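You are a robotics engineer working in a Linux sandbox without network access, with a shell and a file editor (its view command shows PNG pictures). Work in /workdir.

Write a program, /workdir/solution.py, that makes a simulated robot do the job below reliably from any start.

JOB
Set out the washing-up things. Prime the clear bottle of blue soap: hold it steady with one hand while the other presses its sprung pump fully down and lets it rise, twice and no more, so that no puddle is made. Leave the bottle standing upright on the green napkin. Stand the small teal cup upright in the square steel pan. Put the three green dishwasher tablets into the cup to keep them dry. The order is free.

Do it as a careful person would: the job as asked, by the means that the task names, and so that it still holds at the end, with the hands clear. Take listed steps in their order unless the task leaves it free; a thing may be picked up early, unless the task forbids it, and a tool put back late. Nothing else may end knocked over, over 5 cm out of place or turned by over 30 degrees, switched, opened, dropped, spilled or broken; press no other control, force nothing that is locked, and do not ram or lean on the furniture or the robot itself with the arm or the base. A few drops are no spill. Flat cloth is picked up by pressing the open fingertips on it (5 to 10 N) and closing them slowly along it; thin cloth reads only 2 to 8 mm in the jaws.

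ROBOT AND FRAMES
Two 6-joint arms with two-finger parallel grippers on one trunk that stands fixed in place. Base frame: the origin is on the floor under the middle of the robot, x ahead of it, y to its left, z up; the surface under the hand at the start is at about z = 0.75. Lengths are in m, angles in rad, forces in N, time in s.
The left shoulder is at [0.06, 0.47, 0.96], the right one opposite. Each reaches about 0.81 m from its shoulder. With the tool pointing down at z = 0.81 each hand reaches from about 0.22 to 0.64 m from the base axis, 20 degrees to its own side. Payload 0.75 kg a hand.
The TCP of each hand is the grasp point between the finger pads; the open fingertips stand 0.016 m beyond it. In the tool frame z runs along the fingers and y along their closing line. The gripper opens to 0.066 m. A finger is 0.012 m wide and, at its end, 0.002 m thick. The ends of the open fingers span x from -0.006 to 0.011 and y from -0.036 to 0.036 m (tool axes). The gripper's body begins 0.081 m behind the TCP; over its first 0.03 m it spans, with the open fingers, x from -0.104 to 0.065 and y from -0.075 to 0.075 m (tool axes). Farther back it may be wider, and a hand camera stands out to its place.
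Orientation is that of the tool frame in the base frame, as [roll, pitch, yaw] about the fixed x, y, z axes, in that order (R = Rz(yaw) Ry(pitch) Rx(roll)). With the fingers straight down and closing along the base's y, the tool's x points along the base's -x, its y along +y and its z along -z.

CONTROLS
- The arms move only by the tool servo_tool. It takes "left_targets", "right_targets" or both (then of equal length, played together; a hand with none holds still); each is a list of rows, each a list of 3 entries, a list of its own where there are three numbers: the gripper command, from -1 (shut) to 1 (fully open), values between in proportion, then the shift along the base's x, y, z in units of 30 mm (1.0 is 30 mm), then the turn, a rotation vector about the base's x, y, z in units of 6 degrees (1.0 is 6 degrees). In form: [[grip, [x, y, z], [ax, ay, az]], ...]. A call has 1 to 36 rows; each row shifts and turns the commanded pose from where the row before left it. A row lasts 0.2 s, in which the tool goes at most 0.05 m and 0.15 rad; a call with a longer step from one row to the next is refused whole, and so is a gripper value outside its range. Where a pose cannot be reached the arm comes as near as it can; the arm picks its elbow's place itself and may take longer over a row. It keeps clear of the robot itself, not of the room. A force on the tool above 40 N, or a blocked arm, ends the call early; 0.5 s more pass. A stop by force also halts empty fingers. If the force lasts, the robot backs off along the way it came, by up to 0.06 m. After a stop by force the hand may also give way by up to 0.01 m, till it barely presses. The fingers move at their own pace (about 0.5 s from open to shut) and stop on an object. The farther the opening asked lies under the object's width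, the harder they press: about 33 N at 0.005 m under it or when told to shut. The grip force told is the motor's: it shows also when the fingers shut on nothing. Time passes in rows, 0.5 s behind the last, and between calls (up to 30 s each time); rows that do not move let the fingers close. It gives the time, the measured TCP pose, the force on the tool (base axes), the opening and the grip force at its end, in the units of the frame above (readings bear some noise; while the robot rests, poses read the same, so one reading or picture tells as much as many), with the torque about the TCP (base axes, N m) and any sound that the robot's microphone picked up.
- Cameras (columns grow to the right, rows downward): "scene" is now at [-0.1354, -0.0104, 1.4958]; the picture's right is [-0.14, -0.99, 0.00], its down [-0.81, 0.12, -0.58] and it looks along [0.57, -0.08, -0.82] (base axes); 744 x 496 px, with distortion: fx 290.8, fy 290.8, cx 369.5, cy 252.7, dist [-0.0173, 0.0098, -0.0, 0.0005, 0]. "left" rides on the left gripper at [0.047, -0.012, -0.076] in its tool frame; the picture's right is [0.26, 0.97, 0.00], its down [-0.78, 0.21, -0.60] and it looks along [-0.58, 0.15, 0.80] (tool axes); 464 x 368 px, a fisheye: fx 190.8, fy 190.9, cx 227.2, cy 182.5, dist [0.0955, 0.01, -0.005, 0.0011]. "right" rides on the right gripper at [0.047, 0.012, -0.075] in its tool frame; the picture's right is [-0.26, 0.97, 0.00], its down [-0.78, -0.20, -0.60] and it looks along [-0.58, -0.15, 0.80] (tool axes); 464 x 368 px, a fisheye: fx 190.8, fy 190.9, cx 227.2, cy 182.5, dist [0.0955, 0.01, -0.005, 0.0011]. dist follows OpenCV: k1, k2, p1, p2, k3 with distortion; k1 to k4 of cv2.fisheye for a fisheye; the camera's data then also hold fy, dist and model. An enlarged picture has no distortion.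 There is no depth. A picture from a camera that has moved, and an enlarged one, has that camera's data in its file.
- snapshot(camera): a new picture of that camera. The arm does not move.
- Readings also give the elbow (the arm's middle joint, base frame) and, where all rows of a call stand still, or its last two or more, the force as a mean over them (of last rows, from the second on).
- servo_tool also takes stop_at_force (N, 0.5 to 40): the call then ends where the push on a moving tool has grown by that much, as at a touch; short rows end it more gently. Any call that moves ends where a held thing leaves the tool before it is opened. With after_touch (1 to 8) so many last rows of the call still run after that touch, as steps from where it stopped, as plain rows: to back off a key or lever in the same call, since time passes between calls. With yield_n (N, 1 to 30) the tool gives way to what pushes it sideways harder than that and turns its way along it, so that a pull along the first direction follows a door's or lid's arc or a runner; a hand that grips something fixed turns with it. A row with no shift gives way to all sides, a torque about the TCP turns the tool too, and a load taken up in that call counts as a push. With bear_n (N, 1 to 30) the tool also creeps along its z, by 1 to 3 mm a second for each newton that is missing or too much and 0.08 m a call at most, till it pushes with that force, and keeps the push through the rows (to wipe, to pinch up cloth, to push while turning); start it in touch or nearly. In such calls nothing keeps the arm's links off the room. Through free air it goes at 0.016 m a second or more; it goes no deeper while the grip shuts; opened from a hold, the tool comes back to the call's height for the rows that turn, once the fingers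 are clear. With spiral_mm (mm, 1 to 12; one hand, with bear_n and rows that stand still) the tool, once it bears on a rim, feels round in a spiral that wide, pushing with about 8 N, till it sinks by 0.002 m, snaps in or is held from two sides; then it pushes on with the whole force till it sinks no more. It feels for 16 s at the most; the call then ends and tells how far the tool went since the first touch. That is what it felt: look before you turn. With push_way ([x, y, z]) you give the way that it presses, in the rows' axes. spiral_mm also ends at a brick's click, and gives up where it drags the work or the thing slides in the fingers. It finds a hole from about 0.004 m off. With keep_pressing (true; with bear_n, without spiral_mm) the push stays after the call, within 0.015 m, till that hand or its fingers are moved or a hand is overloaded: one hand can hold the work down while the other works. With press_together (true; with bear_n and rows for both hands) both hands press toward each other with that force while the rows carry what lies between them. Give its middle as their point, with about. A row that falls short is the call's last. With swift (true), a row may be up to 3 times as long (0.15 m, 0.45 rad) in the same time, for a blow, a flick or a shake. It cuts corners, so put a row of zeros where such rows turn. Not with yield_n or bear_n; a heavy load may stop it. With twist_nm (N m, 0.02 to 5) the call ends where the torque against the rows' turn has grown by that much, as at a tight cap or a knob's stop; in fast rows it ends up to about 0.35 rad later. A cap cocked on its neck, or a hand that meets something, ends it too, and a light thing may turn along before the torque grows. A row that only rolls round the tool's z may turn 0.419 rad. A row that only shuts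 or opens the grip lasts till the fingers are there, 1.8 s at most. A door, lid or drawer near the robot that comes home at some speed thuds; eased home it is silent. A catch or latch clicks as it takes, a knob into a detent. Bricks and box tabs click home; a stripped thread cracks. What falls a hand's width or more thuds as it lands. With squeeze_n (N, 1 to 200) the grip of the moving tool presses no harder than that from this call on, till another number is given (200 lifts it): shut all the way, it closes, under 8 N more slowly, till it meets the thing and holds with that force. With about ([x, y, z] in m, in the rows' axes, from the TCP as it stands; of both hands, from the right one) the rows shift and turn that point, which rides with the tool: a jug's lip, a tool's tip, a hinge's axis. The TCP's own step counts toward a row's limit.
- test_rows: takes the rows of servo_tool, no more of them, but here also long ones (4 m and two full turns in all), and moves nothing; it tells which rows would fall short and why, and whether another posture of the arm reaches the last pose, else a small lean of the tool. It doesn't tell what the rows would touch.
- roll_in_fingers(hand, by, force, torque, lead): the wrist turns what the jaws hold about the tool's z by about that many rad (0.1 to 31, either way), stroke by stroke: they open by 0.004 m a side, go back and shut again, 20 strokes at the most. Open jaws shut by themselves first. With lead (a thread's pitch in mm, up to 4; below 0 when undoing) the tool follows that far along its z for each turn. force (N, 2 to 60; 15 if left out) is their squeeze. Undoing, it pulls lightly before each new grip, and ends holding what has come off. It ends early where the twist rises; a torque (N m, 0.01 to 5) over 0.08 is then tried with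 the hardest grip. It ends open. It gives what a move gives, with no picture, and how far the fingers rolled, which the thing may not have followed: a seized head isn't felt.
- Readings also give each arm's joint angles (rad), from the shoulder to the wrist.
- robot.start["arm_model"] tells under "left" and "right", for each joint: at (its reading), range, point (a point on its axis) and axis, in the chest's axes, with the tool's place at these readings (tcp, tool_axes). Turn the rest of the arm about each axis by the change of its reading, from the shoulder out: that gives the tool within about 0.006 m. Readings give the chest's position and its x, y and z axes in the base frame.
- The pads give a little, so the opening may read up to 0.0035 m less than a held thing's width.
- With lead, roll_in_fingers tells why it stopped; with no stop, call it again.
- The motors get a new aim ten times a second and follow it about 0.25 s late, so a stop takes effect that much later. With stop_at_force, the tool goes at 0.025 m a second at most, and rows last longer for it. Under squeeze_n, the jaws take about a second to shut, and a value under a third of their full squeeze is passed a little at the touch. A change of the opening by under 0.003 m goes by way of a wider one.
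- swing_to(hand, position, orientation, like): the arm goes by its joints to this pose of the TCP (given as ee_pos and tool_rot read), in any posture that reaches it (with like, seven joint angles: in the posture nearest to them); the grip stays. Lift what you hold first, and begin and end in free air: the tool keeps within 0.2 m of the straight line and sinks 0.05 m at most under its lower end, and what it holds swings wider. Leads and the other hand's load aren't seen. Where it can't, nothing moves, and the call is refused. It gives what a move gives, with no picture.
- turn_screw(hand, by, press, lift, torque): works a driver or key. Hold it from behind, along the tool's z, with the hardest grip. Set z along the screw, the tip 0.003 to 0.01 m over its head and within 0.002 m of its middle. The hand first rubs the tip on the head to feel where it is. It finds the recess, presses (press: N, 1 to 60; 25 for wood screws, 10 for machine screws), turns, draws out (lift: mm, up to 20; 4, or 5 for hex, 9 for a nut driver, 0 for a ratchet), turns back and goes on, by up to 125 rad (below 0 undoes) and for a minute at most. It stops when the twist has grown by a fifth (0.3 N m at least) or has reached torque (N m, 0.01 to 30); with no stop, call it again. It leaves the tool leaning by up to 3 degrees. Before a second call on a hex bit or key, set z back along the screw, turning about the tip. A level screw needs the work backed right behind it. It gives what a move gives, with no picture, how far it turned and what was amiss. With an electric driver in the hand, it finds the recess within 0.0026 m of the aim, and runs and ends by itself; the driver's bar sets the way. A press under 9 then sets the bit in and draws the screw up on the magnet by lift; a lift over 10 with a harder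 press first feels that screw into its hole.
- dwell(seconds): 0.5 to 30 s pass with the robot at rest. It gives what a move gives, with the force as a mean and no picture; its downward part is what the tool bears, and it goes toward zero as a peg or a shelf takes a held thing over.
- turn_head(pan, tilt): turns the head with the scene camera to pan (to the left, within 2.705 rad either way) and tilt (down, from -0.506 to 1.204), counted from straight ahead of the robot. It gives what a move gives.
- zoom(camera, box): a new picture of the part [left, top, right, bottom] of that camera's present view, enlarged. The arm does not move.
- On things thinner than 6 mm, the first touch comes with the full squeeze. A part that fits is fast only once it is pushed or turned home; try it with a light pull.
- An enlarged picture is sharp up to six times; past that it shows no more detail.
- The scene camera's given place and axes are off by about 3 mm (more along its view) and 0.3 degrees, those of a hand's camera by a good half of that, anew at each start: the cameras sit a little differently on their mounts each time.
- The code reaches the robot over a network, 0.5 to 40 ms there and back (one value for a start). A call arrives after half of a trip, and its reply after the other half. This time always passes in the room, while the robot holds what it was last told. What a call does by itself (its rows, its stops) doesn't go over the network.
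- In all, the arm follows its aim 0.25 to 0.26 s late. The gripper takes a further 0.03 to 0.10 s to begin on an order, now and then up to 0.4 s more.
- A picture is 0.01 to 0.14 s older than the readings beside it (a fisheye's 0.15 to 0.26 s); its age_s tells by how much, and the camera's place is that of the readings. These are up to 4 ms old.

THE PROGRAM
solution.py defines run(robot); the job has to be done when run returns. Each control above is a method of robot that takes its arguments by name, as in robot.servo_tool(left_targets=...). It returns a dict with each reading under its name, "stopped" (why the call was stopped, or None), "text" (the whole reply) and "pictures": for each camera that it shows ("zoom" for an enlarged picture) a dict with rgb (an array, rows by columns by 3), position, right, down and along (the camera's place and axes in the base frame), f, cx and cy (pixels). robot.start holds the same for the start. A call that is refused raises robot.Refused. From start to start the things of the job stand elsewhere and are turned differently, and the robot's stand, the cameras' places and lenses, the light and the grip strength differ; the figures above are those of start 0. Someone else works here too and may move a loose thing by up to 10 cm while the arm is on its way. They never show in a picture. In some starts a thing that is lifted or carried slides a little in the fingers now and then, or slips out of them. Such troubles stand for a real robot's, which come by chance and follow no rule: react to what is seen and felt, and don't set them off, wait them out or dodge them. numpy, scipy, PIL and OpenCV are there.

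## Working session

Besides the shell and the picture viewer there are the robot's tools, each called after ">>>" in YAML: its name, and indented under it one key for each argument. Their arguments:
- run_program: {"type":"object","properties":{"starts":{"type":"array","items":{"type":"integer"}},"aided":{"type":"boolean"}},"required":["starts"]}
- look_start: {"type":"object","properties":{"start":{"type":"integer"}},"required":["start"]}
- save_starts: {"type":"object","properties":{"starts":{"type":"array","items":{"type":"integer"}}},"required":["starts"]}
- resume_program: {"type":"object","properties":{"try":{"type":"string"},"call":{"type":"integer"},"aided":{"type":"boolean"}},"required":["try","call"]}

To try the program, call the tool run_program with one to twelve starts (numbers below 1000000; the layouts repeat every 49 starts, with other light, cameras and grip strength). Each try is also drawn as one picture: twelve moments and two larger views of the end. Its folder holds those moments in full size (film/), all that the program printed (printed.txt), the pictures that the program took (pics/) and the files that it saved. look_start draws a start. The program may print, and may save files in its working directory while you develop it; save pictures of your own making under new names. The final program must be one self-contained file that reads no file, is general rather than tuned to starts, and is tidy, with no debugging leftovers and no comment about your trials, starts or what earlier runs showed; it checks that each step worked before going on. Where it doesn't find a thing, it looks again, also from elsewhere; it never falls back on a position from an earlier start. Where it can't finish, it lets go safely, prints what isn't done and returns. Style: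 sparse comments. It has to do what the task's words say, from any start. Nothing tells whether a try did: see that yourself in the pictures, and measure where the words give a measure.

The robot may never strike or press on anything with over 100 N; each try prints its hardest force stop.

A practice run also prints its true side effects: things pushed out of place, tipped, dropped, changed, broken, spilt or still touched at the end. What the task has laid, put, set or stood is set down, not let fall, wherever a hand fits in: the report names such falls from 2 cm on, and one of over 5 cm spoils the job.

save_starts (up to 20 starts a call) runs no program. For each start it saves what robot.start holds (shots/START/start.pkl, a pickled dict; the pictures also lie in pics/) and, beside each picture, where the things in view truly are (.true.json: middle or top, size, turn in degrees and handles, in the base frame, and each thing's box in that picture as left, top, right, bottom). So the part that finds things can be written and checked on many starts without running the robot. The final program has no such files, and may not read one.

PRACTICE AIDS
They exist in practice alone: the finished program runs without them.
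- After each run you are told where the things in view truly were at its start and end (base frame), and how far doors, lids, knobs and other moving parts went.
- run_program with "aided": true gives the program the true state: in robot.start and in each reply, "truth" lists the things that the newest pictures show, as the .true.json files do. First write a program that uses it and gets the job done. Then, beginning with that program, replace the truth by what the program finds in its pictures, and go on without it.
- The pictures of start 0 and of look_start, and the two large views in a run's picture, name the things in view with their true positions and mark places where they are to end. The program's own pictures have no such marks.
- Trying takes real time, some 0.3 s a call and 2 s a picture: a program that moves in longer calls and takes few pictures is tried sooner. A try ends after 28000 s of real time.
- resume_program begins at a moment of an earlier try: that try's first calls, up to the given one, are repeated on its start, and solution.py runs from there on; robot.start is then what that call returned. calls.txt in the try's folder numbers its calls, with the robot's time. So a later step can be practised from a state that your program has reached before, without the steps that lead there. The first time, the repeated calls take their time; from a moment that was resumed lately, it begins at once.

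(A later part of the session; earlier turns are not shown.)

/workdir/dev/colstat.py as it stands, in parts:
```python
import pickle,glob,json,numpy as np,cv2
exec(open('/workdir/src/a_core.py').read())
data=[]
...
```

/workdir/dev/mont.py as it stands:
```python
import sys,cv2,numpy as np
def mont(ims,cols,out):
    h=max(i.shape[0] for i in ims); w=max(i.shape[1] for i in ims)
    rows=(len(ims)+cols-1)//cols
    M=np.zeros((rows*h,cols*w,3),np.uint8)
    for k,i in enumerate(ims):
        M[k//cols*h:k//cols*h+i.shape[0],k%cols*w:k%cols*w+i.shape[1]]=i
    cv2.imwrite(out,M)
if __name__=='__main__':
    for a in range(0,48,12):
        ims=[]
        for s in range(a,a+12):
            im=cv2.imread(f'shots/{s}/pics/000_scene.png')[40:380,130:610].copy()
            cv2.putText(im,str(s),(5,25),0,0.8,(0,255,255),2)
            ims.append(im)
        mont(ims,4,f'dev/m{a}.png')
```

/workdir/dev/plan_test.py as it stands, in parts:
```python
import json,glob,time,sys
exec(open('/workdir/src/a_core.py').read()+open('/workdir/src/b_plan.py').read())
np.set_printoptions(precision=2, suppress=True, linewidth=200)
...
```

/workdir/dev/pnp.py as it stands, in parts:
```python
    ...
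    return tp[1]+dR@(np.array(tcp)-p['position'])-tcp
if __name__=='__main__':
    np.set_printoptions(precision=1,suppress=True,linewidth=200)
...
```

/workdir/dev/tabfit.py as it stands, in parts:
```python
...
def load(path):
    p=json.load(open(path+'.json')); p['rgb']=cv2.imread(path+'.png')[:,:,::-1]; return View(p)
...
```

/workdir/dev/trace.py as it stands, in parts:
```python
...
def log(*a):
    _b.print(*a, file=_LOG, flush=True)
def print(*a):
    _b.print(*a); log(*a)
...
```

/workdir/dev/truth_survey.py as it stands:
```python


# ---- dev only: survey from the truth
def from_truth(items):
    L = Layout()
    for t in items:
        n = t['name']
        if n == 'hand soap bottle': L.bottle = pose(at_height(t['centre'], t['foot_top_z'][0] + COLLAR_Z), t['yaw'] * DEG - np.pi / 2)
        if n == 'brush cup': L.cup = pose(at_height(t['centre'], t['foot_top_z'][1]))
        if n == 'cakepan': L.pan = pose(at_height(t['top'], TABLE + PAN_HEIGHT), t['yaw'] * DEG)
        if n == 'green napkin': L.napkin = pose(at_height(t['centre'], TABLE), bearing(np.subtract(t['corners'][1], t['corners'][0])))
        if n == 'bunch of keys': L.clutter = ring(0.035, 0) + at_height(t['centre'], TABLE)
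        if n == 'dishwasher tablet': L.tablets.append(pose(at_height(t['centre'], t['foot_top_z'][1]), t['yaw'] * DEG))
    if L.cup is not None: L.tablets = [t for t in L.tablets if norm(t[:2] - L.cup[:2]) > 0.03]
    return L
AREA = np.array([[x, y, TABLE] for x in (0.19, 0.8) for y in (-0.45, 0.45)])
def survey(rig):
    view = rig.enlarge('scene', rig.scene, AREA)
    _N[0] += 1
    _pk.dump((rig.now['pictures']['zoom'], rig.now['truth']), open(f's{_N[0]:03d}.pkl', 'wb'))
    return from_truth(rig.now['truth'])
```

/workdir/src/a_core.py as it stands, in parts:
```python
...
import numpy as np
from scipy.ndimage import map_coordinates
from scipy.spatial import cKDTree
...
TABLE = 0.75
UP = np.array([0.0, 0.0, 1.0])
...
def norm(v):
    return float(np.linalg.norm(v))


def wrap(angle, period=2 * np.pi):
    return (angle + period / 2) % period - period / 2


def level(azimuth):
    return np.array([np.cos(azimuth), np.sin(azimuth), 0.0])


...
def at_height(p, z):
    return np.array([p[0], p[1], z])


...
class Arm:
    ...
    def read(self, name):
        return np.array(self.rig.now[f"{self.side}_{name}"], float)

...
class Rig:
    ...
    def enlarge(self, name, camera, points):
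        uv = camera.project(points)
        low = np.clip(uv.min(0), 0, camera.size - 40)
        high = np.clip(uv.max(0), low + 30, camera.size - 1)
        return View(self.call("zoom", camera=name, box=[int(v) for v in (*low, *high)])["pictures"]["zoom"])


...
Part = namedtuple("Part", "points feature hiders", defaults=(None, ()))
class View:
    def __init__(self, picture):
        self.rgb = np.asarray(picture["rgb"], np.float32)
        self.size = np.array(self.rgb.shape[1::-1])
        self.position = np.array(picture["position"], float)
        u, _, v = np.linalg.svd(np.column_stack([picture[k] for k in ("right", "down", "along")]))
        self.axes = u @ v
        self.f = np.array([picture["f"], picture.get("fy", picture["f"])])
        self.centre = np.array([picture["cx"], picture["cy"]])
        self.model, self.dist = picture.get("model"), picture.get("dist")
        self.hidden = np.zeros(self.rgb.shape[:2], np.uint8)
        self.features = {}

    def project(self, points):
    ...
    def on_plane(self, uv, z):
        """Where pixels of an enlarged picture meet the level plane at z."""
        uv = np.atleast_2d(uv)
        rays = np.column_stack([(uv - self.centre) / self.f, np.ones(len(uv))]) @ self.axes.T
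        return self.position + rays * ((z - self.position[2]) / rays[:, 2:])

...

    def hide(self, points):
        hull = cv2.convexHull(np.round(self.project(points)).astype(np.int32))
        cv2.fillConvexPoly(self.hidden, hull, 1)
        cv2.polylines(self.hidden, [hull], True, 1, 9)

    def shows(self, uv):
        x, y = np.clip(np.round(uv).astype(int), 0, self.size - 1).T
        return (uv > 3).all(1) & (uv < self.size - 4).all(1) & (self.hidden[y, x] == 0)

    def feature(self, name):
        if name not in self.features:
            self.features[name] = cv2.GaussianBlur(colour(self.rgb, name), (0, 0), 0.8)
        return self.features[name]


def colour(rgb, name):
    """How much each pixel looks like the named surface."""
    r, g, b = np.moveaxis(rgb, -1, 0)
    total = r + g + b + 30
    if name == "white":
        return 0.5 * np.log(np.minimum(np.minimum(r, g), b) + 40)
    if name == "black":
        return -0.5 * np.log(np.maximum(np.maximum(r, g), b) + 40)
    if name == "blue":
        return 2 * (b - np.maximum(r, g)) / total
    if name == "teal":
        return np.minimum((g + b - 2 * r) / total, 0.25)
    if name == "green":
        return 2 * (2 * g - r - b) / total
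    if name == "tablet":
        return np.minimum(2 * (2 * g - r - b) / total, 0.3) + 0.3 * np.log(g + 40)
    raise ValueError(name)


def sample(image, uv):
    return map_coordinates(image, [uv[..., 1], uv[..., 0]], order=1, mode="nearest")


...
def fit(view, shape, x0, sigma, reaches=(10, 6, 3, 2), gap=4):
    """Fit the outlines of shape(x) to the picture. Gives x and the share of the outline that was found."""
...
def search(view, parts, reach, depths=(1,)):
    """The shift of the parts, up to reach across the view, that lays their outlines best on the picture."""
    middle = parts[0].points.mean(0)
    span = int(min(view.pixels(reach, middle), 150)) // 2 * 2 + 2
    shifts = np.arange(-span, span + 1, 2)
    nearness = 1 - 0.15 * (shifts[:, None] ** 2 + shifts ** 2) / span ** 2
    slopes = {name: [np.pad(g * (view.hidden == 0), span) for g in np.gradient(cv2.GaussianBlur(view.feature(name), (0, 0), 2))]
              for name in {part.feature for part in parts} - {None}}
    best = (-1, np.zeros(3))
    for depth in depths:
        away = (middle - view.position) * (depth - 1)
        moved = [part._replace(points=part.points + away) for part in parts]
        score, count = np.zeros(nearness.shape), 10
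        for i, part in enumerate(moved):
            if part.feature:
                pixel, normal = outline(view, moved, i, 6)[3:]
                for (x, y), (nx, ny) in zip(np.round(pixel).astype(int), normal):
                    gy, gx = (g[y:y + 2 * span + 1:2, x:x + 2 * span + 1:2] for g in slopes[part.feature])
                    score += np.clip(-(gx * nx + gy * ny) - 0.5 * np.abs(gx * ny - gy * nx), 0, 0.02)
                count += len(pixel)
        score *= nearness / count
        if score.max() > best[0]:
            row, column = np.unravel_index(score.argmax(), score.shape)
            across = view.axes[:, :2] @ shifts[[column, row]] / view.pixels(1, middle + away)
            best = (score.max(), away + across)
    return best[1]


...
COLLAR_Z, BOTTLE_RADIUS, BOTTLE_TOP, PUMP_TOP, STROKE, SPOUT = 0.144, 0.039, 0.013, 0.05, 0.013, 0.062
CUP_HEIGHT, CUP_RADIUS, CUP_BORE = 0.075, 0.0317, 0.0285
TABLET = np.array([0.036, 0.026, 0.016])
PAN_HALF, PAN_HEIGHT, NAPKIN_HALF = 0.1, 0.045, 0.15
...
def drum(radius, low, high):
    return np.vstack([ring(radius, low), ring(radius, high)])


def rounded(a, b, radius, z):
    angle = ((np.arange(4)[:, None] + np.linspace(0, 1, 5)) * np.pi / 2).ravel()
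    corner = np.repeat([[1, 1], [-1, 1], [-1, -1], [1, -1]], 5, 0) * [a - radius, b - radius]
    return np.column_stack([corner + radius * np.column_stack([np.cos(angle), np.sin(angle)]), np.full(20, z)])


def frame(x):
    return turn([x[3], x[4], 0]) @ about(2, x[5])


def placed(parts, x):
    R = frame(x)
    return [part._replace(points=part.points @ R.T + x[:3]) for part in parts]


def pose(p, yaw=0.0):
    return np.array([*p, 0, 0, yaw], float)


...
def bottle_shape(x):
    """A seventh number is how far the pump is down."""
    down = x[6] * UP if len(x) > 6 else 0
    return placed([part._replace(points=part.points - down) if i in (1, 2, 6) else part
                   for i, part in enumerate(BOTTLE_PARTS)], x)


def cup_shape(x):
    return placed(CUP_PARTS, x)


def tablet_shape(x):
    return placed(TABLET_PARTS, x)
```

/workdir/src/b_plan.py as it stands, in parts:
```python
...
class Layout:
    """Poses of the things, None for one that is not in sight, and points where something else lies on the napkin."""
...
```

```bash
cd /workdir && python - <<'EOF'
s=open('src/a_core.py').read()
s=s.replace('''    def hide(self, points):
        hull = cv2.convexHull(np.round(self.project(points)).astype(np.int32))
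        cv2.fillConvexPoly(self.hidden, hull, 1)
        cv2.polylines(self.hidden, [hull], True, 1, 9)
''','''    def covered(self, points, border=4):
        """The pixels within the points' outline, and a border round it."""
        hull = cv2.convexHull(np.round(self.project(points)).astype(np.int32))
        mask = cv2.fillConvexPoly(np.zeros(self.hidden.shape, np.uint8), hull, 1)
        return cv2.polylines(mask, [hull], True, 1, 2 * border + 1) > 0

    def hide(self, points):
        self.hidden |= self.covered(points)
''')
s=s.replace("self.hidden = np.zeros(self.rgb.shape[:2], np.uint8)","self.hidden = np.zeros(self.rgb.shape[:2], bool)")
s=s.replace("& (self.hidden[y, x] == 0)","& ~self.hidden[y, x]").replace("g * (view.hidden == 0)","g * ~view.hidden")
s=s.replace('''    if name == "tablet":
        return np.minimum(2 * (2 * g - r - b) / total, 0.3) + 0.3 * np.log(g + 40)
''','''    if name == "grey":
        return -2 * np.ptp(rgb, axis=-1) / total
''')
open('src/a_core.py','w').write(s)
EOF
cat > src/c_see.py <<'EOF'


# ---------------------------------------------------------------- finding the things

CELL = 0.002
CELLS = np.moveaxis(np.mgrid[0.17:0.8:CELL, -0.54:0.5:CELL, 0:1][..., 0], 0, -1)
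WORK_AREA = np.array([[x, y, TABLE] for x in (0.19, 0.8) for y in (-0.47, 0.45)])
STANDING = [0.01, 0.01, 0.001, 1e-4, 1e-4, 0.1]


def hsv(view):
    return cv2.split(cv2.cvtColor(cv2.GaussianBlur(view.rgb, (0, 0), 0.7), cv2.COLOR_RGB2HSV))


def tinted(view, low, high, least):
    hue, saturation, _ = hsv(view)
    return (hue > low) & (hue < high) & (saturation > least)


def top_view(view, mask, z):
    """A mask of the picture as seen from straight above, true for what lies at the height z."""
    uv = view.project(CELLS.reshape(-1, 3) + z * UP).reshape(len(CELLS), -1, 2)
    return cv2.remap(np.float32(mask & ~view.hidden), np.float32(uv), None, cv2.INTER_LINEAR)


def best_patch(view, mask, z, half_length, half_width):
    """The rectangle at the height z that the mask fills best while it leaves a border free: score and pose."""
    plan, best = top_view(view, mask, z), (0, None)
    span = int(1.5 * half_length / CELL) + 8
    x, y = np.mgrid[-span:span + 1, -span:span + 1] * CELL
    for yaw in np.radians(range(0, 90 if half_length == half_width else 180, 6)):
        c, s = np.cos(yaw), np.sin(yaw)
        beyond = np.maximum(np.abs(c * x + s * y) - half_length, np.abs(c * y - s * x) - half_width)
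        inside, border = beyond < 0, (beyond > 0.003) & (beyond < 0.012)
        score = cv2.filter2D(plan, -1, inside / inside.sum() - border / border.sum(), borderType=cv2.BORDER_CONSTANT)
        if score.max() > best[0]:
            best = (score.max(), pose(CELLS.reshape(-1, 3)[score.argmax()] + z * UP, yaw))
    return best


def settle(view, shape, x, reach):
    """Fit a thing that stands upright at a known height; None if too little of its outline shows."""
    shifted = view.project(x[:3] + search(view, shape(x), reach))
    x, quality = fit(view, shape, pose(view.on_plane(shifted, x[2])[0], x[5]), STANDING, (4, 3, 2, 2))
    return pose(x[:3], x[5]) if quality > 0.4 else None


def nozzle_yaw(view, bottle):
    white, yaws, scores = view.feature("white"), np.radians(range(360)), []
    for yaw in yaws:
        axis = bottle[:3] + np.outer(np.linspace(0.028, 0.056, 12), level(yaw)) + 0.038 * UP
        aside = np.cross(level(yaw), axis[0] - view.position)
        aside *= 0.0075 / norm(aside)
        middle, left, right = (sample(white, view.project(axis + k * aside)) for k in (0, 1, -1))
        scores.append(np.sort(middle)[2] + np.clip(middle - left, -0.1, 0.1).mean() + np.clip(middle - right, -0.1, 0.1).mean())
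    return yaws[gaussian_filter1d(scores, 2, mode="wrap").argmax()]


def find_bottle(view):
    score, x = best_patch(view, tinted(view, 215, 265, 0.25), TABLE + 0.035, 0.04, 0.04)
    bottle = settle(view, bottle_shape, pose(at_height(x, TABLE + COLLAR_Z)), 0.035) if score > 0.2 else None
    return None if bottle is None else pose(bottle[:3], nozzle_yaw(view, bottle))


def find_cup(view):
    score, x = best_patch(view, tinted(view, 158, 195, 0.4), TABLE + CUP_HEIGHT / 2, 0.035, 0.035)
    return settle(view, cup_shape, pose(at_height(x, TABLE + CUP_HEIGHT)), 0.025) if score > 0.3 else None


def find_pan(view):
    score, x = best_patch(view, hsv(view)[1] < 0.17, TABLE + PAN_HEIGHT, PAN_HALF, PAN_HALF)
    return settle(view, pan_shape, x, 0.01) if score > 0.35 else None


def find_napkin(view):
    score, x = best_patch(view, tinted(view, 90, 155, 0.15), TABLE, NAPKIN_HALF, NAPKIN_HALF)
    return settle(view, napkin_shape, x, 0.01) if score > 0.5 else None


def hide_thing(view, parts):
    for part in parts:
        view.hide(part.points)


def find_tablets(view, layout):
    """Tablets are lighter than the napkin, and white on their underside."""
    _, saturation, value = hsv(view)
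    green = tinted(view, 90, 155, 0.08)
    napkin, pan = (view.covered(shape(x)[0].points) if x is not None else np.zeros_like(green)
                   for shape, x in ((napkin_shape, layout.napkin), (pan_shape, layout.pan)))
    cloth = np.median(value[napkin & green]) if (napkin & green).sum() > 500 else 100
    masks = [green & (value > np.where(napkin, 1.13, 0.8) * cloth), (saturation < 0.15) & (value > cloth) & ~pan]
    tablets = []
    for mask, least in zip(masks, (0.5, 0.7)):
        while len(tablets) < 3:
            score, tablet = best_patch(view, mask, TABLE + TABLET[2], *TABLET[:2] / 2)
            if score < least:
                break
            tablets.append(tablet)
            mask &= ~view.covered(tablet_shape(tablet)[0].points, 1)
    return tablets


def find_clutter(view, napkin):
    """Points where something else lies on the napkin or reaches over its edge."""
    other = top_view(view, ~tinted(view, 90, 155, 0.15), TABLE) > 0.8
    points = CELLS[::2, ::2][other[::2, ::2]] + TABLE * UP
    return points[np.abs((points - napkin[:3]) @ frame(napkin)).max(1) < NAPKIN_HALF - 0.008]


def read_layout(view):
    layout = Layout()
    layout.bottle, layout.cup = find_bottle(view), find_cup(view)
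    if layout.bottle is not None:
        hide_thing(view, bottle_shape(layout.bottle) + placed([Part(drum(BOTTLE_RADIUS, -COLLAR_Z, 0))], layout.bottle))
    if layout.cup is not None:
        hide_thing(view, cup_shape(layout.cup))
    layout.pan, layout.napkin = find_pan(view), find_napkin(view)
    layout.tablets = find_tablets(view, layout)
    for tablet in layout.tablets:
        hide_thing(view, tablet_shape(tablet))
    if layout.napkin is not None:
        layout.clutter = find_clutter(view, layout.napkin)
    return layout


def survey(rig):
    return read_layout(rig.enlarge("scene", rig.scene, WORK_AREA))
EOF
python - <<'EOF'
s=open('/workdir/src/a_core.py').read()
s=s.replace("from scipy.ndimage import map_coordinates","from scipy.ndimage import gaussian_filter1d, map_coordinates")
s+='''

def pan_shape(x):
    return placed([Part(rounded(PAN_HALF, PAN_HALF, 0.02, 0), "grey")], x)


def napkin_shape(x):
    return placed([Part(rounded(NAPKIN_HALF, NAPKIN_HALF, 0.001, 0), "green")], x)
'''
open('/workdir/src/a_core.py','w').write(s)
EOF
cat > dev/see_test.py <<'EOF'
import pickle,glob,json,sys,time,numpy as np,cv2
exec(open('/workdir/src/a_core.py').read()+open('/workdir/src/b_plan.py').read()+open('/workdir/src/c_see.py').read())
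src=open('/workdir/dev/truth_survey.py').read(); exec(src[:src.index('AREA')])
np.set_printoptions(precision=1,suppress=True,linewidth=220)
def compare(L,T):
    out=[]
    for n,per in (('bottle',2*np.pi),('cup',None),('pan',np.pi/2),('napkin',np.pi/2)):
        a,b=getattr(L,n),getattr(T,n)
        if a is None or b is None: out.append(f'{n[:3]} {"NONE" if a is None else "notruth"}'); continue
        out.append('%s %4.1f %4.1f'%(n[:3],*((a-b)[:2]*1e3))+(' %4.0f'%np.degrees(wrap(a[5]-b[5],per)) if per else ''))
    e=[]
    for t in L.tablets:
        b=min(T.tablets,key=lambda u:norm(u[:2]-t[:2]),default=None)
        e.append('FALSE' if b is None or norm(b[:2]-t[:2])>0.02 else '%.0f/%.0f'%(norm(b[:2]-t[:2])*1e3,np.degrees(wrap(t[5]-b[5],np.pi))))
    out.append(f'tab {len(L.tablets)}of{len(T.tablets)} '+' '.join(e))
    c=L.clutter
    out.append(f'clut {len(c)}'+(' far %d'%(np.linalg.norm(c-T.clutter.mean(0),axis=1)>0.05).sum() if len(c) and len(T.clutter) else ''))
    return ' | '.join(out)
if __name__=='__main__':
    fs=[f for a in sys.argv[1:] for f in sorted(glob.glob(f'/workdir/runs/{a}*/s*.pkl'))]
    for f in fs:
        p,t=pickle.load(open(f,'rb')); t0=time.time()
        L=read_layout(View(p)); print(f[14:-4].replace('start',''),compare(L,from_truth(t)),'%.1fs'%(time.time()-t0))
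EOF
python dev/see_test.py 023 022 021
```

```text
023_200/s001 bot  0.4  2.1    0 | cup  4.7  6.2 | pan -4.9 10.0   -0 | nap -0.2  2.0   -0 | tab 3of3 2/-2 4/-5 3/0 | clut 83 far 0 1.8s
023_201/s001 bot  7.7  2.2    0 | cup  9.6  8.6 | pan NONE | nap 13.2 -2.1   -1 | tab 3of3 6/1 6/1 7/-4 | clut 90 far 0 1.8s
023_202/s001 bot  1.9  0.6   -1 | cup  4.4  1.0 | pan -2.2  5.1   -0 | nap  2.5  0.1   -0 | tab 2of3 2/1 1/-3 | clut 98 far 0 2.3s
023_203/s001 bot -2.6  0.1    1 | cup  1.5  1.8 | pan NONE | nap -0.9  0.2   -0 | tab 3of3 1/1 3/2 3/-6 | clut 97 far 0 2.2s
023_204/s001 bot -1.6 -1.1    1 | cup  0.1  0.2 | pan -7.4  4.4    0 | nap  0.3 -2.3    0 | tab 3of3 4/2 3/2 4/-3 | clut 92 far 0 2.4s
023_205/s001 bot -3.0  1.6    1 | cup -0.5  0.6 | pan NONE | nap -0.9  2.0    0 | tab 3of3 2/-1 4/-4 3/4 | clut 94 far 0 1.9s
023_206/s001 bot -0.3  6.3    0 | cup  4.1 11.6 | pan -5.3 15.9    0 | nap  0.9  6.8    0 | tab 3of3 7/5 8/2 8/-8 | clut 96 far 0 1.8s
023_207/s001 bot  3.1  7.6   -1 | cup  3.4  8.1 | pan NONE | nap  5.2  7.1    0 | tab 3of3 5/2 7/0 5/1 | clut 95 far 0 1.8s
023_208/s001 bot -2.4  4.3    0 | cup -0.3  7.0 | pan -9.4 12.0    0 | nap -0.9  4.0    0 | tab 3of3 4/2 6/-2 5/0 | clut 92 far 0 1.8s
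023_209/s001 bot -3.3  7.9   -1 | cup  1.4 12.4 | pan NONE | nap -2.9  9.4    0 | tab 3of3 9/-3 9/4 9/-5 | clut 100 far 0 1.9s
023_210/s001 bot  0.4  5.2    0 | cup  1.7  5.6 | pan NONE | nap  3.3  6.0    1 | tab 3of3 3/2 4/0 4/0 | clut 92 far 0 2.1s
023_211/s001 bot  1.0  4.3    1 | cup  1.2  3.8 | pan NONE | nap  1.2  5.6   -0 | tab 0of3  | clut 109 far 0 1.8s
022_0/s001 bot  0.2 -2.1    0 | cup  5.0 -1.7 | pan -7.2  5.1    0 | nap  1.1 -1.5   -0 | tab 3of3 2/5 3/3 3/-3 | clut 94 far 0 2.0s
022_0/s006 bot  0.3 -1.0    1 | cup -0.5 -2.8 | pan NONE | nap  0.8 -1.5   -0 | tab 3of3 2/5 3/3 3/-3 | clut 13 far 0 2.0s
022_0/s014 bot  0.5 -0.8    1 | cup  4.9 -1.6 | pan NONE | nap  1.9 -1.4    0 | tab 3of3 2/5 3/3 3/-3 | clut 13 far 0 2.1s
022_101/s001 bot -3.0 -0.8    0 | cup  0.6  0.6 | pan -8.1  4.9    0 | nap -3.5 -1.6   -0 | tab 2of3 3/-1 4/1 | clut 91 far 0 2.3s
022_101/s006 bot -3.4 -0.8    1 | cup -0.1  1.1 | pan -7.8  4.7   -0 | nap -3.6 -1.8   -0 | tab 3of3 3/-1 4/0 4/1 | clut 52 far 0 2.0s
022_101/s015 bot -3.5 -0.8    1 | cup -0.1  1.2 | pan -8.0  4.8   -0 | nap -2.8 -1.5   -0 | tab 3of3 3/-1 6/0 4/1 | clut 47 far 0 2.0s
022_102/s001 bot -1.5 -1.7    0 | cup  2.4 -1.4 | pan -5.0  2.3   -0 | nap -0.8 -1.8   -0 | tab 3of3 2/-2 3/-1 2/1 | clut 95 far 0 2.1s
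022_102/s006 bot -1.2 -1.9    0 | cup  2.5 -1.4 | pan -4.9  2.2   -0 | nap -0.8 -1.7   -0 | tab 3of3 2/-2 3/-1 2/-5 | clut 96 far 0 2.0s
022_102/s015 bot -1.5 -1.1    0 | cup  2.4 -1.4 | pan -5.0  2.2   -0 | nap -0.8 -1.6   -0 | tab 3of3 2/-2 3/-1 2/1 | clut 96 far 0 2.1s
022_103/s001 bot  1.3  0.2    0 | cup -0.1  0.2 | pan NONE | nap  1.1 -0.7   -0 | tab 3of3 1/1 1/1 1/2 | clut 89 far 0 2.0s
022_103/s006 bot  1.0  0.6   -1 | cup  4.4  3.8 | pan NONE | nap  1.1 -0.8   -0 | tab 3of3 1/1 1/2 1/1 | clut 90 far 0 2.2s
022_103/s014 bot  1.3  0.4   -1 | cup -0.0  0.2 | pan NONE | nap  1.1 -0.9   -0 | tab 3of3 1/1 1/2 1/1 | clut 89 far 0 2.4s
021_101/s001 bot -3.0 -0.8    0 | cup  0.6  0.6 | pan -8.0  4.9    0 | nap -3.5 -1.6   -0 | tab 2of3 3/-1 4/1 | clut 91 far 0 3.1s
021_101/s006 bot -3.3 -0.2    0 | cup -0.1  1.1 | pan -7.9  4.7   -0 | nap -2.5 -1.9   -0 | tab 3of3 3/-1 4/0 4/1 | clut 91 far 0 2.1s
021_101/s015 bot -2.7 -0.7    0 | cup -0.1  1.2 | pan -7.9  4.9   -0 | nap NONE | tab 3of3 4/1 5/-1 6/-6 | clut 0 1.9s
021_101/s024 bot -2.7 -0.7    0 | cup NONE | pan -7.6  4.8   -0 | nap NONE | tab 3of2 4/-5 6/-6 FALSE | clut 0 2.0s
021_101/s026 bot -2.7 -0.7    0 | cup NONE | pan -7.7  4.8   -0 | nap NONE | tab 3of2 4/1 6/-6 FALSE | clut 0 2.0s
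021_101/s028 bot -2.7 -0.7    0 | cup NONE | pan -7.7  4.7   -0 | nap NONE | tab 3of2 4/-5 6/-6 FALSE | clut 0 2.0s
021_101/s030 bot -2.7 -0.7    0 | cup NONE | pan -7.7  4.8   -0 | nap NONE | tab 3of2 4/-5 6/-6 FALSE | clut 0 2.2s
021_101/s032 bot -2.7 -0.7    0 | cup NONE | pan -7.7  4.8   -0 | nap NONE | tab 3of2 4/1 6/-6 FALSE | clut 0 2.5s
021_101/s034 bot -2.7 -0.7    0 | cup NONE | pan -7.6  4.7   -0 | nap NONE | tab 3of2 4/-5 6/-6 FALSE | clut 0 2.6s
021_101/s036 bot -2.7 -0.7    0 | cup NONE | pan -7.7  4.8   -0 | nap NONE | tab 3of2 4/1 6/-6 FALSE | clut 0 1.9s
021_101/s038 bot -2.7 -0.7    0 | cup NONE | pan -7.7  4.7   -0 | nap NONE | tab 3of2 4/-5 6/-6 FALSE | clut 0 1.9s
021_101/s040 bot -2.7 -0.7    0 | cup NONE | pan -7.7  4.8   -0 | nap NONE | tab 3of2 4/-5 6/-6 FALSE | clut 0 1.9s
021_101/s042 bot -2.7 -0.7    0 | cup NONE | pan -7.7  4.8   -0 | nap NONE | tab 3of2 4/-5 6/-6 FALSE | clut 0 1.9s
021_101/s044 bot -2.7 -0.7    0 | cup NONE | pan -7.7  4.8   -0 | nap NONE | tab 3of2 4/-5 6/-6 FALSE | clut 0 2.3s
021_101/s046 bot -2.7 -0.7    0 | cup NONE | pan -7.7  4.7   -0 | nap NONE | tab 3of2 4/-5 6/-6 FALSE | clut 0 1.6s
021_101/s048 bot -2.7 -0.7    0 | cup NONE | pan -7.7  4.7   -0 | nap NONE | tab 3of2 4/1 6/-6 FALSE | clut 0 1.5s
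021_101/s050 bot -2.7 -0.7    0 | cup NONE | pan -7.7  4.8   -0 | nap NONE | tab 3of2 4/-5 6/-6 FALSE | clut 0 1.4s
021_101/s052 bot -2.7 -0.7    0 | cup NONE | pan -7.7  4.8   -0 | nap NONE | tab 3of2 4/-5 6/-6 FALSE | clut 0 1.4s
021_101/s054 bot -2.7 -0.7    0 | cup NONE | pan -7.7  4.8   -0 | nap NONE | tab 3of2 4/1 6/-6 FALSE | clut 0 1.4s
021_101/s056 bot -2.7 -0.7    0 | cup NONE | pan -7.7  4.8   -0 | nap NONE | tab 3of2 4/-5 6/-6 FALSE | clut 0 1.4s
021_102/s001 bot -1.5 -1.7    0 | cup  2.4 -1.4 | pan -5.0  2.3   -0 | nap -0.8 -1.8   -0 | tab 3of3 2/-2 3/-1 2/-5 | clut 95 far 0 1.5s
021_102/s007 bot -1.2 -1.2    0 | cup  2.5 -1.4 | pan -5.0  2.2   -0 | nap -0.9 -1.6   -0 | tab 3of3 2/-2 3/-1 2/1 | clut 95 far 0 1.4s
021_102/s015 bot -1.4 -1.0    0 | cup  2.5 -1.3 | pan -5.0  2.3   -0 | nap -3.4 -1.0    1 | tab 3of3 2/-2 3/-1 2/1 | clut 119 far 17 1.4s
021_102/s020 bot -1.6 -1.4   -1 | cup  2.5 -1.4 | pan -4.9  2.2   -0 | nap NONE | tab 3of3 3/-2 4/-1 2/-5 | clut 0 1.4s
021_102/s030 bot -1.6 -1.3   -1 | cup NONE | pan -4.9  2.3   -0 | nap NONE | tab 3of2 3/-2 4/-1 FALSE | clut 0 1.4s
021_102/s032 bot -1.6 -1.3    0 | cup NONE | pan -4.9  2.3   -0 | nap NONE | tab 3of2 3/-2 4/-1 FALSE | clut 0 1.4s
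021_102/s034 bot -1.6 -1.3   -1 | cup NONE | pan -4.9  2.3   -0 | nap NONE | tab 3of2 3/-2 4/-1 FALSE | clut 0 1.3s
021_102/s036 bot -1.6 -1.3   -1 | cup NONE | pan -4.9  2.3   -0 | nap NONE | tab 3of2 3/-2 4/-1 FALSE | clut 0 1.3s
021_102/s038 bot -1.6 -1.3   -1 | cup NONE | pan -4.9  2.3   -0 | nap NONE | tab 3of2 3/-2 4/-1 FALSE | clut 0 1.3s
021_102/s040 bot -1.6 -1.3    0 | cup NONE | pan -4.9  2.3   -0 | nap NONE | tab 3of2 3/-2 4/-1 FALSE | clut 0 1.3s
021_102/s042 bot -1.7 -1.3   -1 | cup NONE | pan -4.9  2.3   -0 | nap NONE | tab 3of2 3/-2 4/-1 FALSE | clut 0 1.3s
021_102/s044 bot -1.6 -1.3   -1 | cup NONE | pan -4.9  2.3   -0 | nap NONE | tab 3of2 3/-2 4/-1 FALSE | clut 0 1.3s
021_102/s046 bot -1.6 -1.3   -1 | cup NONE | pan -4.9  2.3   -0 | nap NONE | tab 3of2 3/-2 4/-1 FALSE | clut 0 1.3s
021_102/s048 bot -1.6 -1.3   -1 | cup NONE | pan -4.9  2.3   -0 | nap NONE | tab 3of2 3/-2 4/-1 FALSE | clut 0 1.4s
021_102/s050 bot -1.6 -1.3   -1 | cup NONE | pan -4.9  2.3   -0 | nap NONE | tab 3of2 3/-2 4/-1 FALSE | clut 0 1.4s
021_102/s052 bot -1.6 -1.3   -1 | cup NONE | pan -4.9  2.3   -0 | nap NONE | tab 3of2 3/-2 4/-1 FALSE | clut 0 1.4s
021_102/s054 bot -1.6 -1.3   -1 | cup NONE | pan -5.0  2.3   -0 | nap NONE | tab 3of2 3/-2 4/-1 FALSE | clut 0 1.3s
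021_102/s056 bot -1.6 -1.3   -1 | cup NONE | pan -4.9  2.3   -0 | nap NONE | tab 3of2 3/-2 4/-1 FALSE | clut 0 1.3s
021_102/s058 bot -1.6 -1.3   -1 | cup NONE | pan -4.9  2.3   -0 | nap NONE | tab 3of2 3/-2 4/-1 FALSE | clut 0 1.3s
021_102/s060 bot -1.6 -1.3   -1 | cup NONE | pan -4.9  2.3   -0 | nap NONE | tab 3of2 3/-2 4/-1 FALSE | clut 0 1.3s
021_103/s001 bot  1.3  0.2    0 | cup -0.1  0.2 | pan NONE | nap  1.1 -0.7   -0 | tab 3of3 1/1 1/1 1/-10 | clut 90 far 0 1.3s
021_103/s006 bot  1.9  0.4    0 | cup  4.6  3.7 | pan NONE | nap  1.3 -1.0    0 | tab 3of3 1/1 1/2 1/1 | clut 90 far 0 1.3s
021_103/s014 bot  2.0 -0.3   -1 | cup  4.6  3.6 | pan NONE | nap NONE | tab 3of3 1/1 1/2 1/1 | clut 0 1.4s
021_103/s019 bot  2.1 -0.6    1 | cup  4.4  3.9 | pan NONE | nap NONE | tab 3of3 1/1 1/2 1/1 | clut 0 1.5s
021_103/s029 bot  2.1 -0.7    1 | cup NONE | pan NONE | nap NONE | tab 3of2 1/2 1/1 FALSE | clut 0 1.4s
021_103/s031 bot  2.1 -0.7    1 | cup NONE | pan NONE | nap NONE | tab 3of2 1/2 1/1 FALSE | clut 0 1.4s
021_103/s033 bot  2.1 -0.7    1 | cup NONE | pan NONE | nap NONE | tab 3of2 1/2 1/1 FALSE | clut 0 1.4s
021_103/s035 bot  2.1 -0.7    1 | cup NONE | pan NONE | nap NONE | tab 3of2 1/2 1/1 FALSE | clut 0 1.6s
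021_103/s037 bot  2.1 -0.7    1 | cup NONE | pan NONE | nap NONE | tab 3of2 1/2 1/1 FALSE | clut 0 1.3s
021_103/s039 bot  2.1 -0.7    1 | cup NONE | pan NONE | nap NONE | tab 3of2 1/2 1/1 FALSE | clut 0 1.3s
021_103/s041 bot  2.1 -0.7    1 | cup NONE | pan NONE | nap NONE | tab 3of2 1/2 1/1 FALSE | clut 0 1.3s
021_103/s043 bot  2.1 -0.7    1 | cup NONE | pan NONE | nap NONE | tab 3of2 1/2 1/1 FALSE | clut 0 1.3s
021_103/s045 bot  2.1 -0.7    1 | cup NONE | pan NONE | nap NONE | tab 3of2 1/2 1/1 FALSE | clut 0 1.3s
021_103/s047 bot  2.1 -0.7    1 | cup NONE | pan NONE | nap NONE | tab 3of2 1/2 1/1 FALSE | clut 0 1.3s
021_103/s049 bot  2.1 -0.7    1 | cup NONE | pan NONE | nap NONE | tab 3of2 1/2 1/1 FALSE | clut 0 1.4s
021_103/s051 bot  2.1 -0.7    1 | cup NONE | pan NONE | nap NONE | tab 3of2 1/2 1/1 FALSE | clut 0 1.3s
021_103/s053 bot  2.1 -0.7    1 | cup NONE | pan NONE | nap NONE | tab 3of2 1/2 1/1 FALSE | clut 0 1.3s
021_103/s055 bot  2.1 -0.7    1 | cup NONE | pan NONE | nap NONE | tab 3of2 1/2 1/1 FALSE | clut 0 1.3s
021_103/s057 bot  2.0 -0.7    1 | cup NONE | pan NONE | nap NONE | tab 3of2 1/2 1/1 FALSE | clut 0 1.3s
021_103/s059 bot  2.1 -0.7    1 | cup NONE | pan NONE | nap NONE | tab 3of2 1/2 1/1 FALSE | clut 0 1.3s
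```

```bash
cd /workdir && cat > dev/see_show.py <<'EOF'
import sys; sys.path.insert(0,'/workdir/dev')
from see_test import *
from mont import mont
def overlay(p,L,zoom=1.6,box=(100,40,700,420)):
    v=View(p); im=cv2.resize(np.ascontiguousarray(np.asarray(p['rgb'])[:,:,::-1]),None,fx=zoom,fy=zoom,interpolation=cv2.INTER_CUBIC)
    parts=[]
    for x,sh in [(L.bottle,bottle_shape),(L.cup,cup_shape),(L.pan,pan_shape),(L.napkin,napkin_shape)]+[(t,tablet_shape) for t in L.tablets]:
        if x is not None: parts+=sh(x)
    for part in parts:
        hull=cv2.convexHull(((v.project(part.points)+0.5)*zoom-0.5).astype(np.float32))[:,0]
        cv2.polylines(im,[np.round(hull*16).astype(np.int32)],True,(0,0,255),1,cv2.LINE_AA,4)
    for u in v.project(L.clutter) if len(L.clutter) else []: cv2.circle(im,tuple(int(c*zoom) for c in u),1,(255,0,255),-1)
    b=[int(c*zoom) for c in box]; return im[b[1]:b[3],b[0]:b[2]]
if __name__=='__main__':
    ims=[]
    for a in sys.argv[1:]:
        f=sorted(glob.glob(f'/workdir/runs/{a}.pkl'))[0]; p,t=pickle.load(open(f,'rb')); ims.append(overlay(p,read_layout(View(p)),1.3))
    mont(ims,2,'/workdir/dev/v.png')
EOF
python dev/see_show.py '023*201/s001' '023*211/s001' '023*208/s001' '022*103/s006'
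```

```text
(no output)
```

View /workdir/dev/v.png

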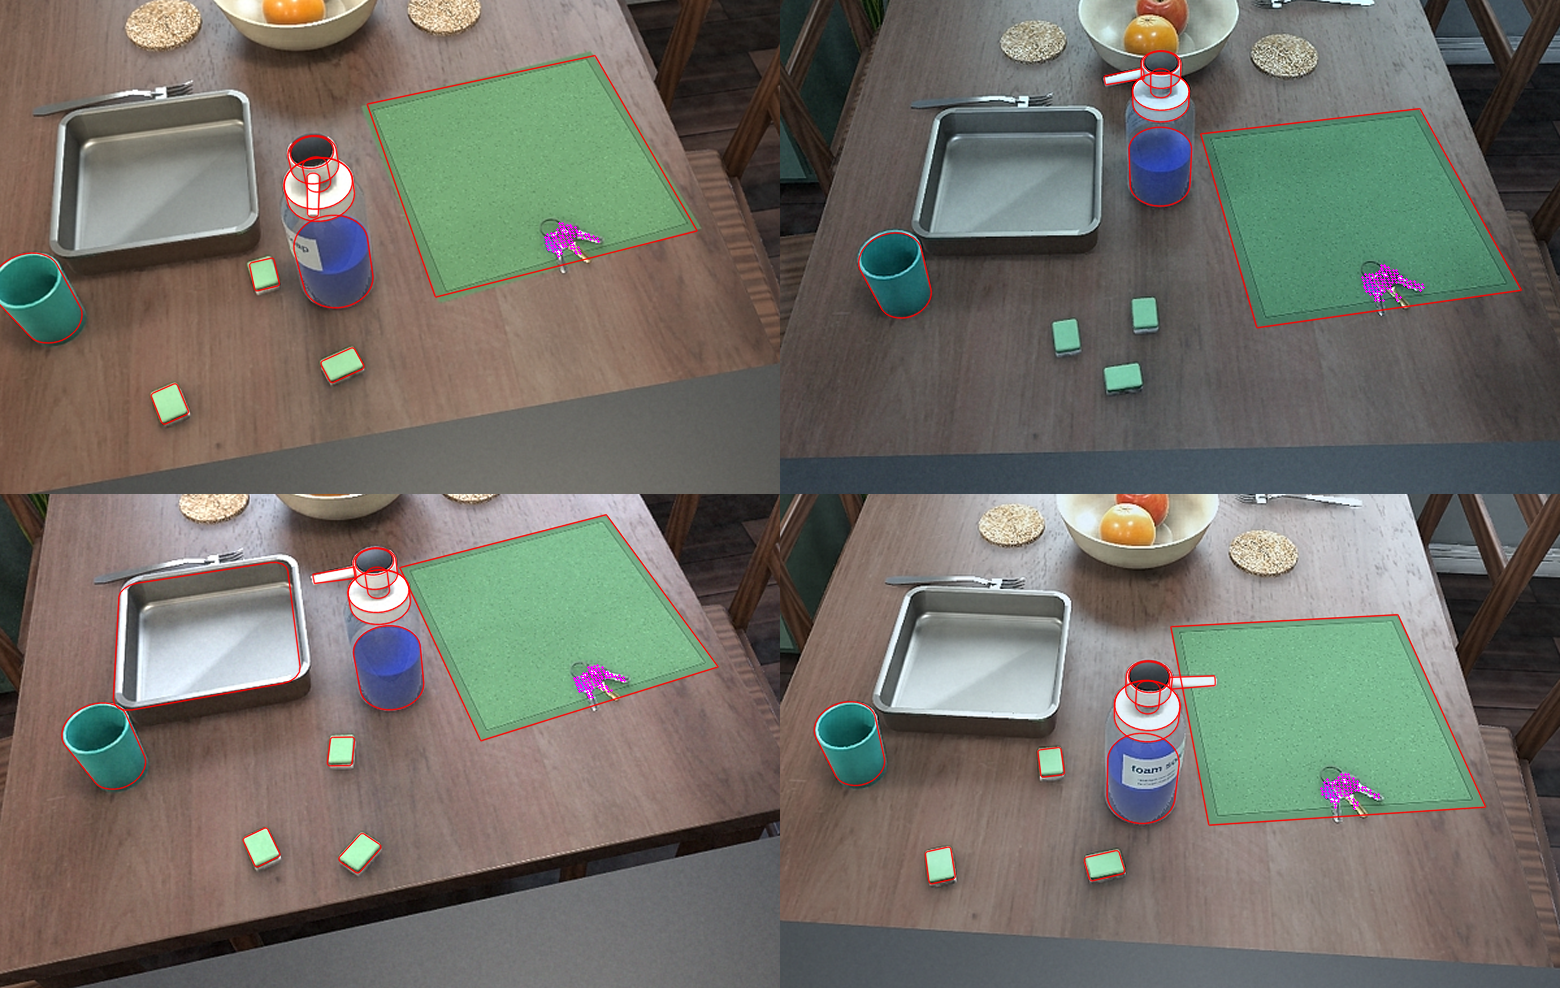

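```bash
cd /workdir && cat > dev/pan_fit.py <<'EOF'
import sys; sys.path.insert(0,'/workdir/dev')
from see_test import *
for f in sorted(glob.glob('/workdir/runs/02[23]*/s001.pkl')):
    p,t=pickle.load(open(f,'rb')); v=View(p); T=from_truth(t)
    nap,q0=fit(v,lambda x:placed([Part(rounded(x[6],x[6],0.001,0),'green')],x),[*T.napkin,0.15],[0.01,0.01,1e-5,1e-4,1e-4,0.05,0.01],(10,6,3,2))
    out=[]
    for feat in('grey','white'):
        x,q=fit(v,lambda x:placed([Part(rounded(x[6],x[6],0.02,0),feat)],x),[*T.pan,0.106],[0.01,0.01,1e-5,1e-4,1e-4,0.05,0.01],(6,4,3,2))
        out+=[feat,(x[:2]-T.pan[:2])*1e3,'%.1f'%(x[6]*1e3),'q%.2f'%q]
    uv=v.project(CELLS[::8,::8].reshape(-1,3)+TABLE*UP); xx,yy=uv[v.shows(uv)].astype(int).T; c=v.rgb[yy,xx]; red=c[:,0]/(c.sum(1)+30); w=np.median(c[red>np.median(red)],0)
    print(f[22:27],'nap',(nap[:2]-T.napkin[:2])*1e3,'%.1f'%(nap[6]*1e3),'q%.2f'%q0,*out,np.round(w/w[1]*100))
EOF
python dev/pan_fit.py
```

```text
t0/s0 nap [ 0.7 -1.4] 149.6 q1.00 grey [-2.8  0.6] 104.5 q0.68 white [ 1.6 -2.3] 105.2 q0.96 [118. 100.  93.]
t101/ nap [-3.3 -1.7] 150.1 q1.00 grey [-2.2 -0.9] 105.6 q0.78 white [-2.  -1.2] 105.0 q0.96 [125. 100.  88.]
t102/ nap [-1.4 -1.6] 149.5 q1.00 grey [-0.  -2.7] 104.8 q0.87 white [ 0.1 -2.9] 104.6 q0.98 [125. 100.  88.]
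t103/ nap [ 1.4 -0.8] 150.3 q1.00 grey [1.4 1.2] 106.5 q0.56 white [2.9 0.6] 105.4 q0.97 [117. 100.  92.]
t200/ nap [-0.2  2. ] 150.0 q1.00 grey [2.  2.8] 107.0 q0.61 white [2.7 2.9] 105.6 q0.97 [120. 100.  88.]
t201/ nap [13.3 -1.6] 153.0 q1.00 grey [10.4  5.3] 107.4 q0.73 white [11.2  5.2] 106.9 q0.97 [127. 100.  85.]
t202/ nap [2.3 0.2] 149.8 q1.00 grey [ 2.7 -0.1] 105.0 q0.74 white [ 2.9 -0.4] 104.9 q0.88 [133. 100.  82.]
t203/ nap [-1.5  0.5] 149.4 q1.00 grey [-2.1  0.1] 105.6 q0.78 white [-1.2 -0.2] 105.1 q0.97 [123. 100.  89.]
t204/ nap [ 1.  -2.6] 150.8 q1.00 grey [-1.4 -1.1] 105.5 q0.82 white [-0.6 -1.3] 105.3 q0.96 [127. 100.  87.]
t205/ nap [-2.   2.3] 149.0 q1.00 grey [-4.2  0.3] 105.0 q0.68 white [-2.7 -0.1] 104.5 q0.99 [123. 100.  90.]
t206/ nap [1.1 6.7] 150.2 q0.99 grey [1.7 9.2] 106.8 q0.74 white [3.  8.8] 106.5 q0.98 [130. 100.  88.]
t207/ nap [5.2 7.1] 150.0 q1.00 grey [3.1 7.8] 105.6 q0.86 white [3.3 7.5] 105.3 q0.98 [134. 100.  87.]
t208/ nap [-0.9  3.9] 150.0 q1.00 grey [-3.1  5.9] 106.0 q0.60 white [-1.6  4.9] 105.4 q0.99 [122. 100.  93.]
t209/ nap [-3.2  9.4] 149.5 q1.00 grey [-2.1 10.1] 107.1 q0.61 white [-0.3  9.4] 106.1 q0.96 [126. 100.  93.]
t210/ nap [2.8 6. ] 149.5 q0.99 grey [-0.1  5.8] 105.5 q0.82 white [0.5 5.5] 105.4 q0.97 [132. 100.  85.]
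t211/ nap [0.5 5.8] 149.3 q1.00 grey [  4.8 -10.8] 109.7 q0.38 white [3.5 4.1] 105.0 q0.97 [108. 100.  97.]
```

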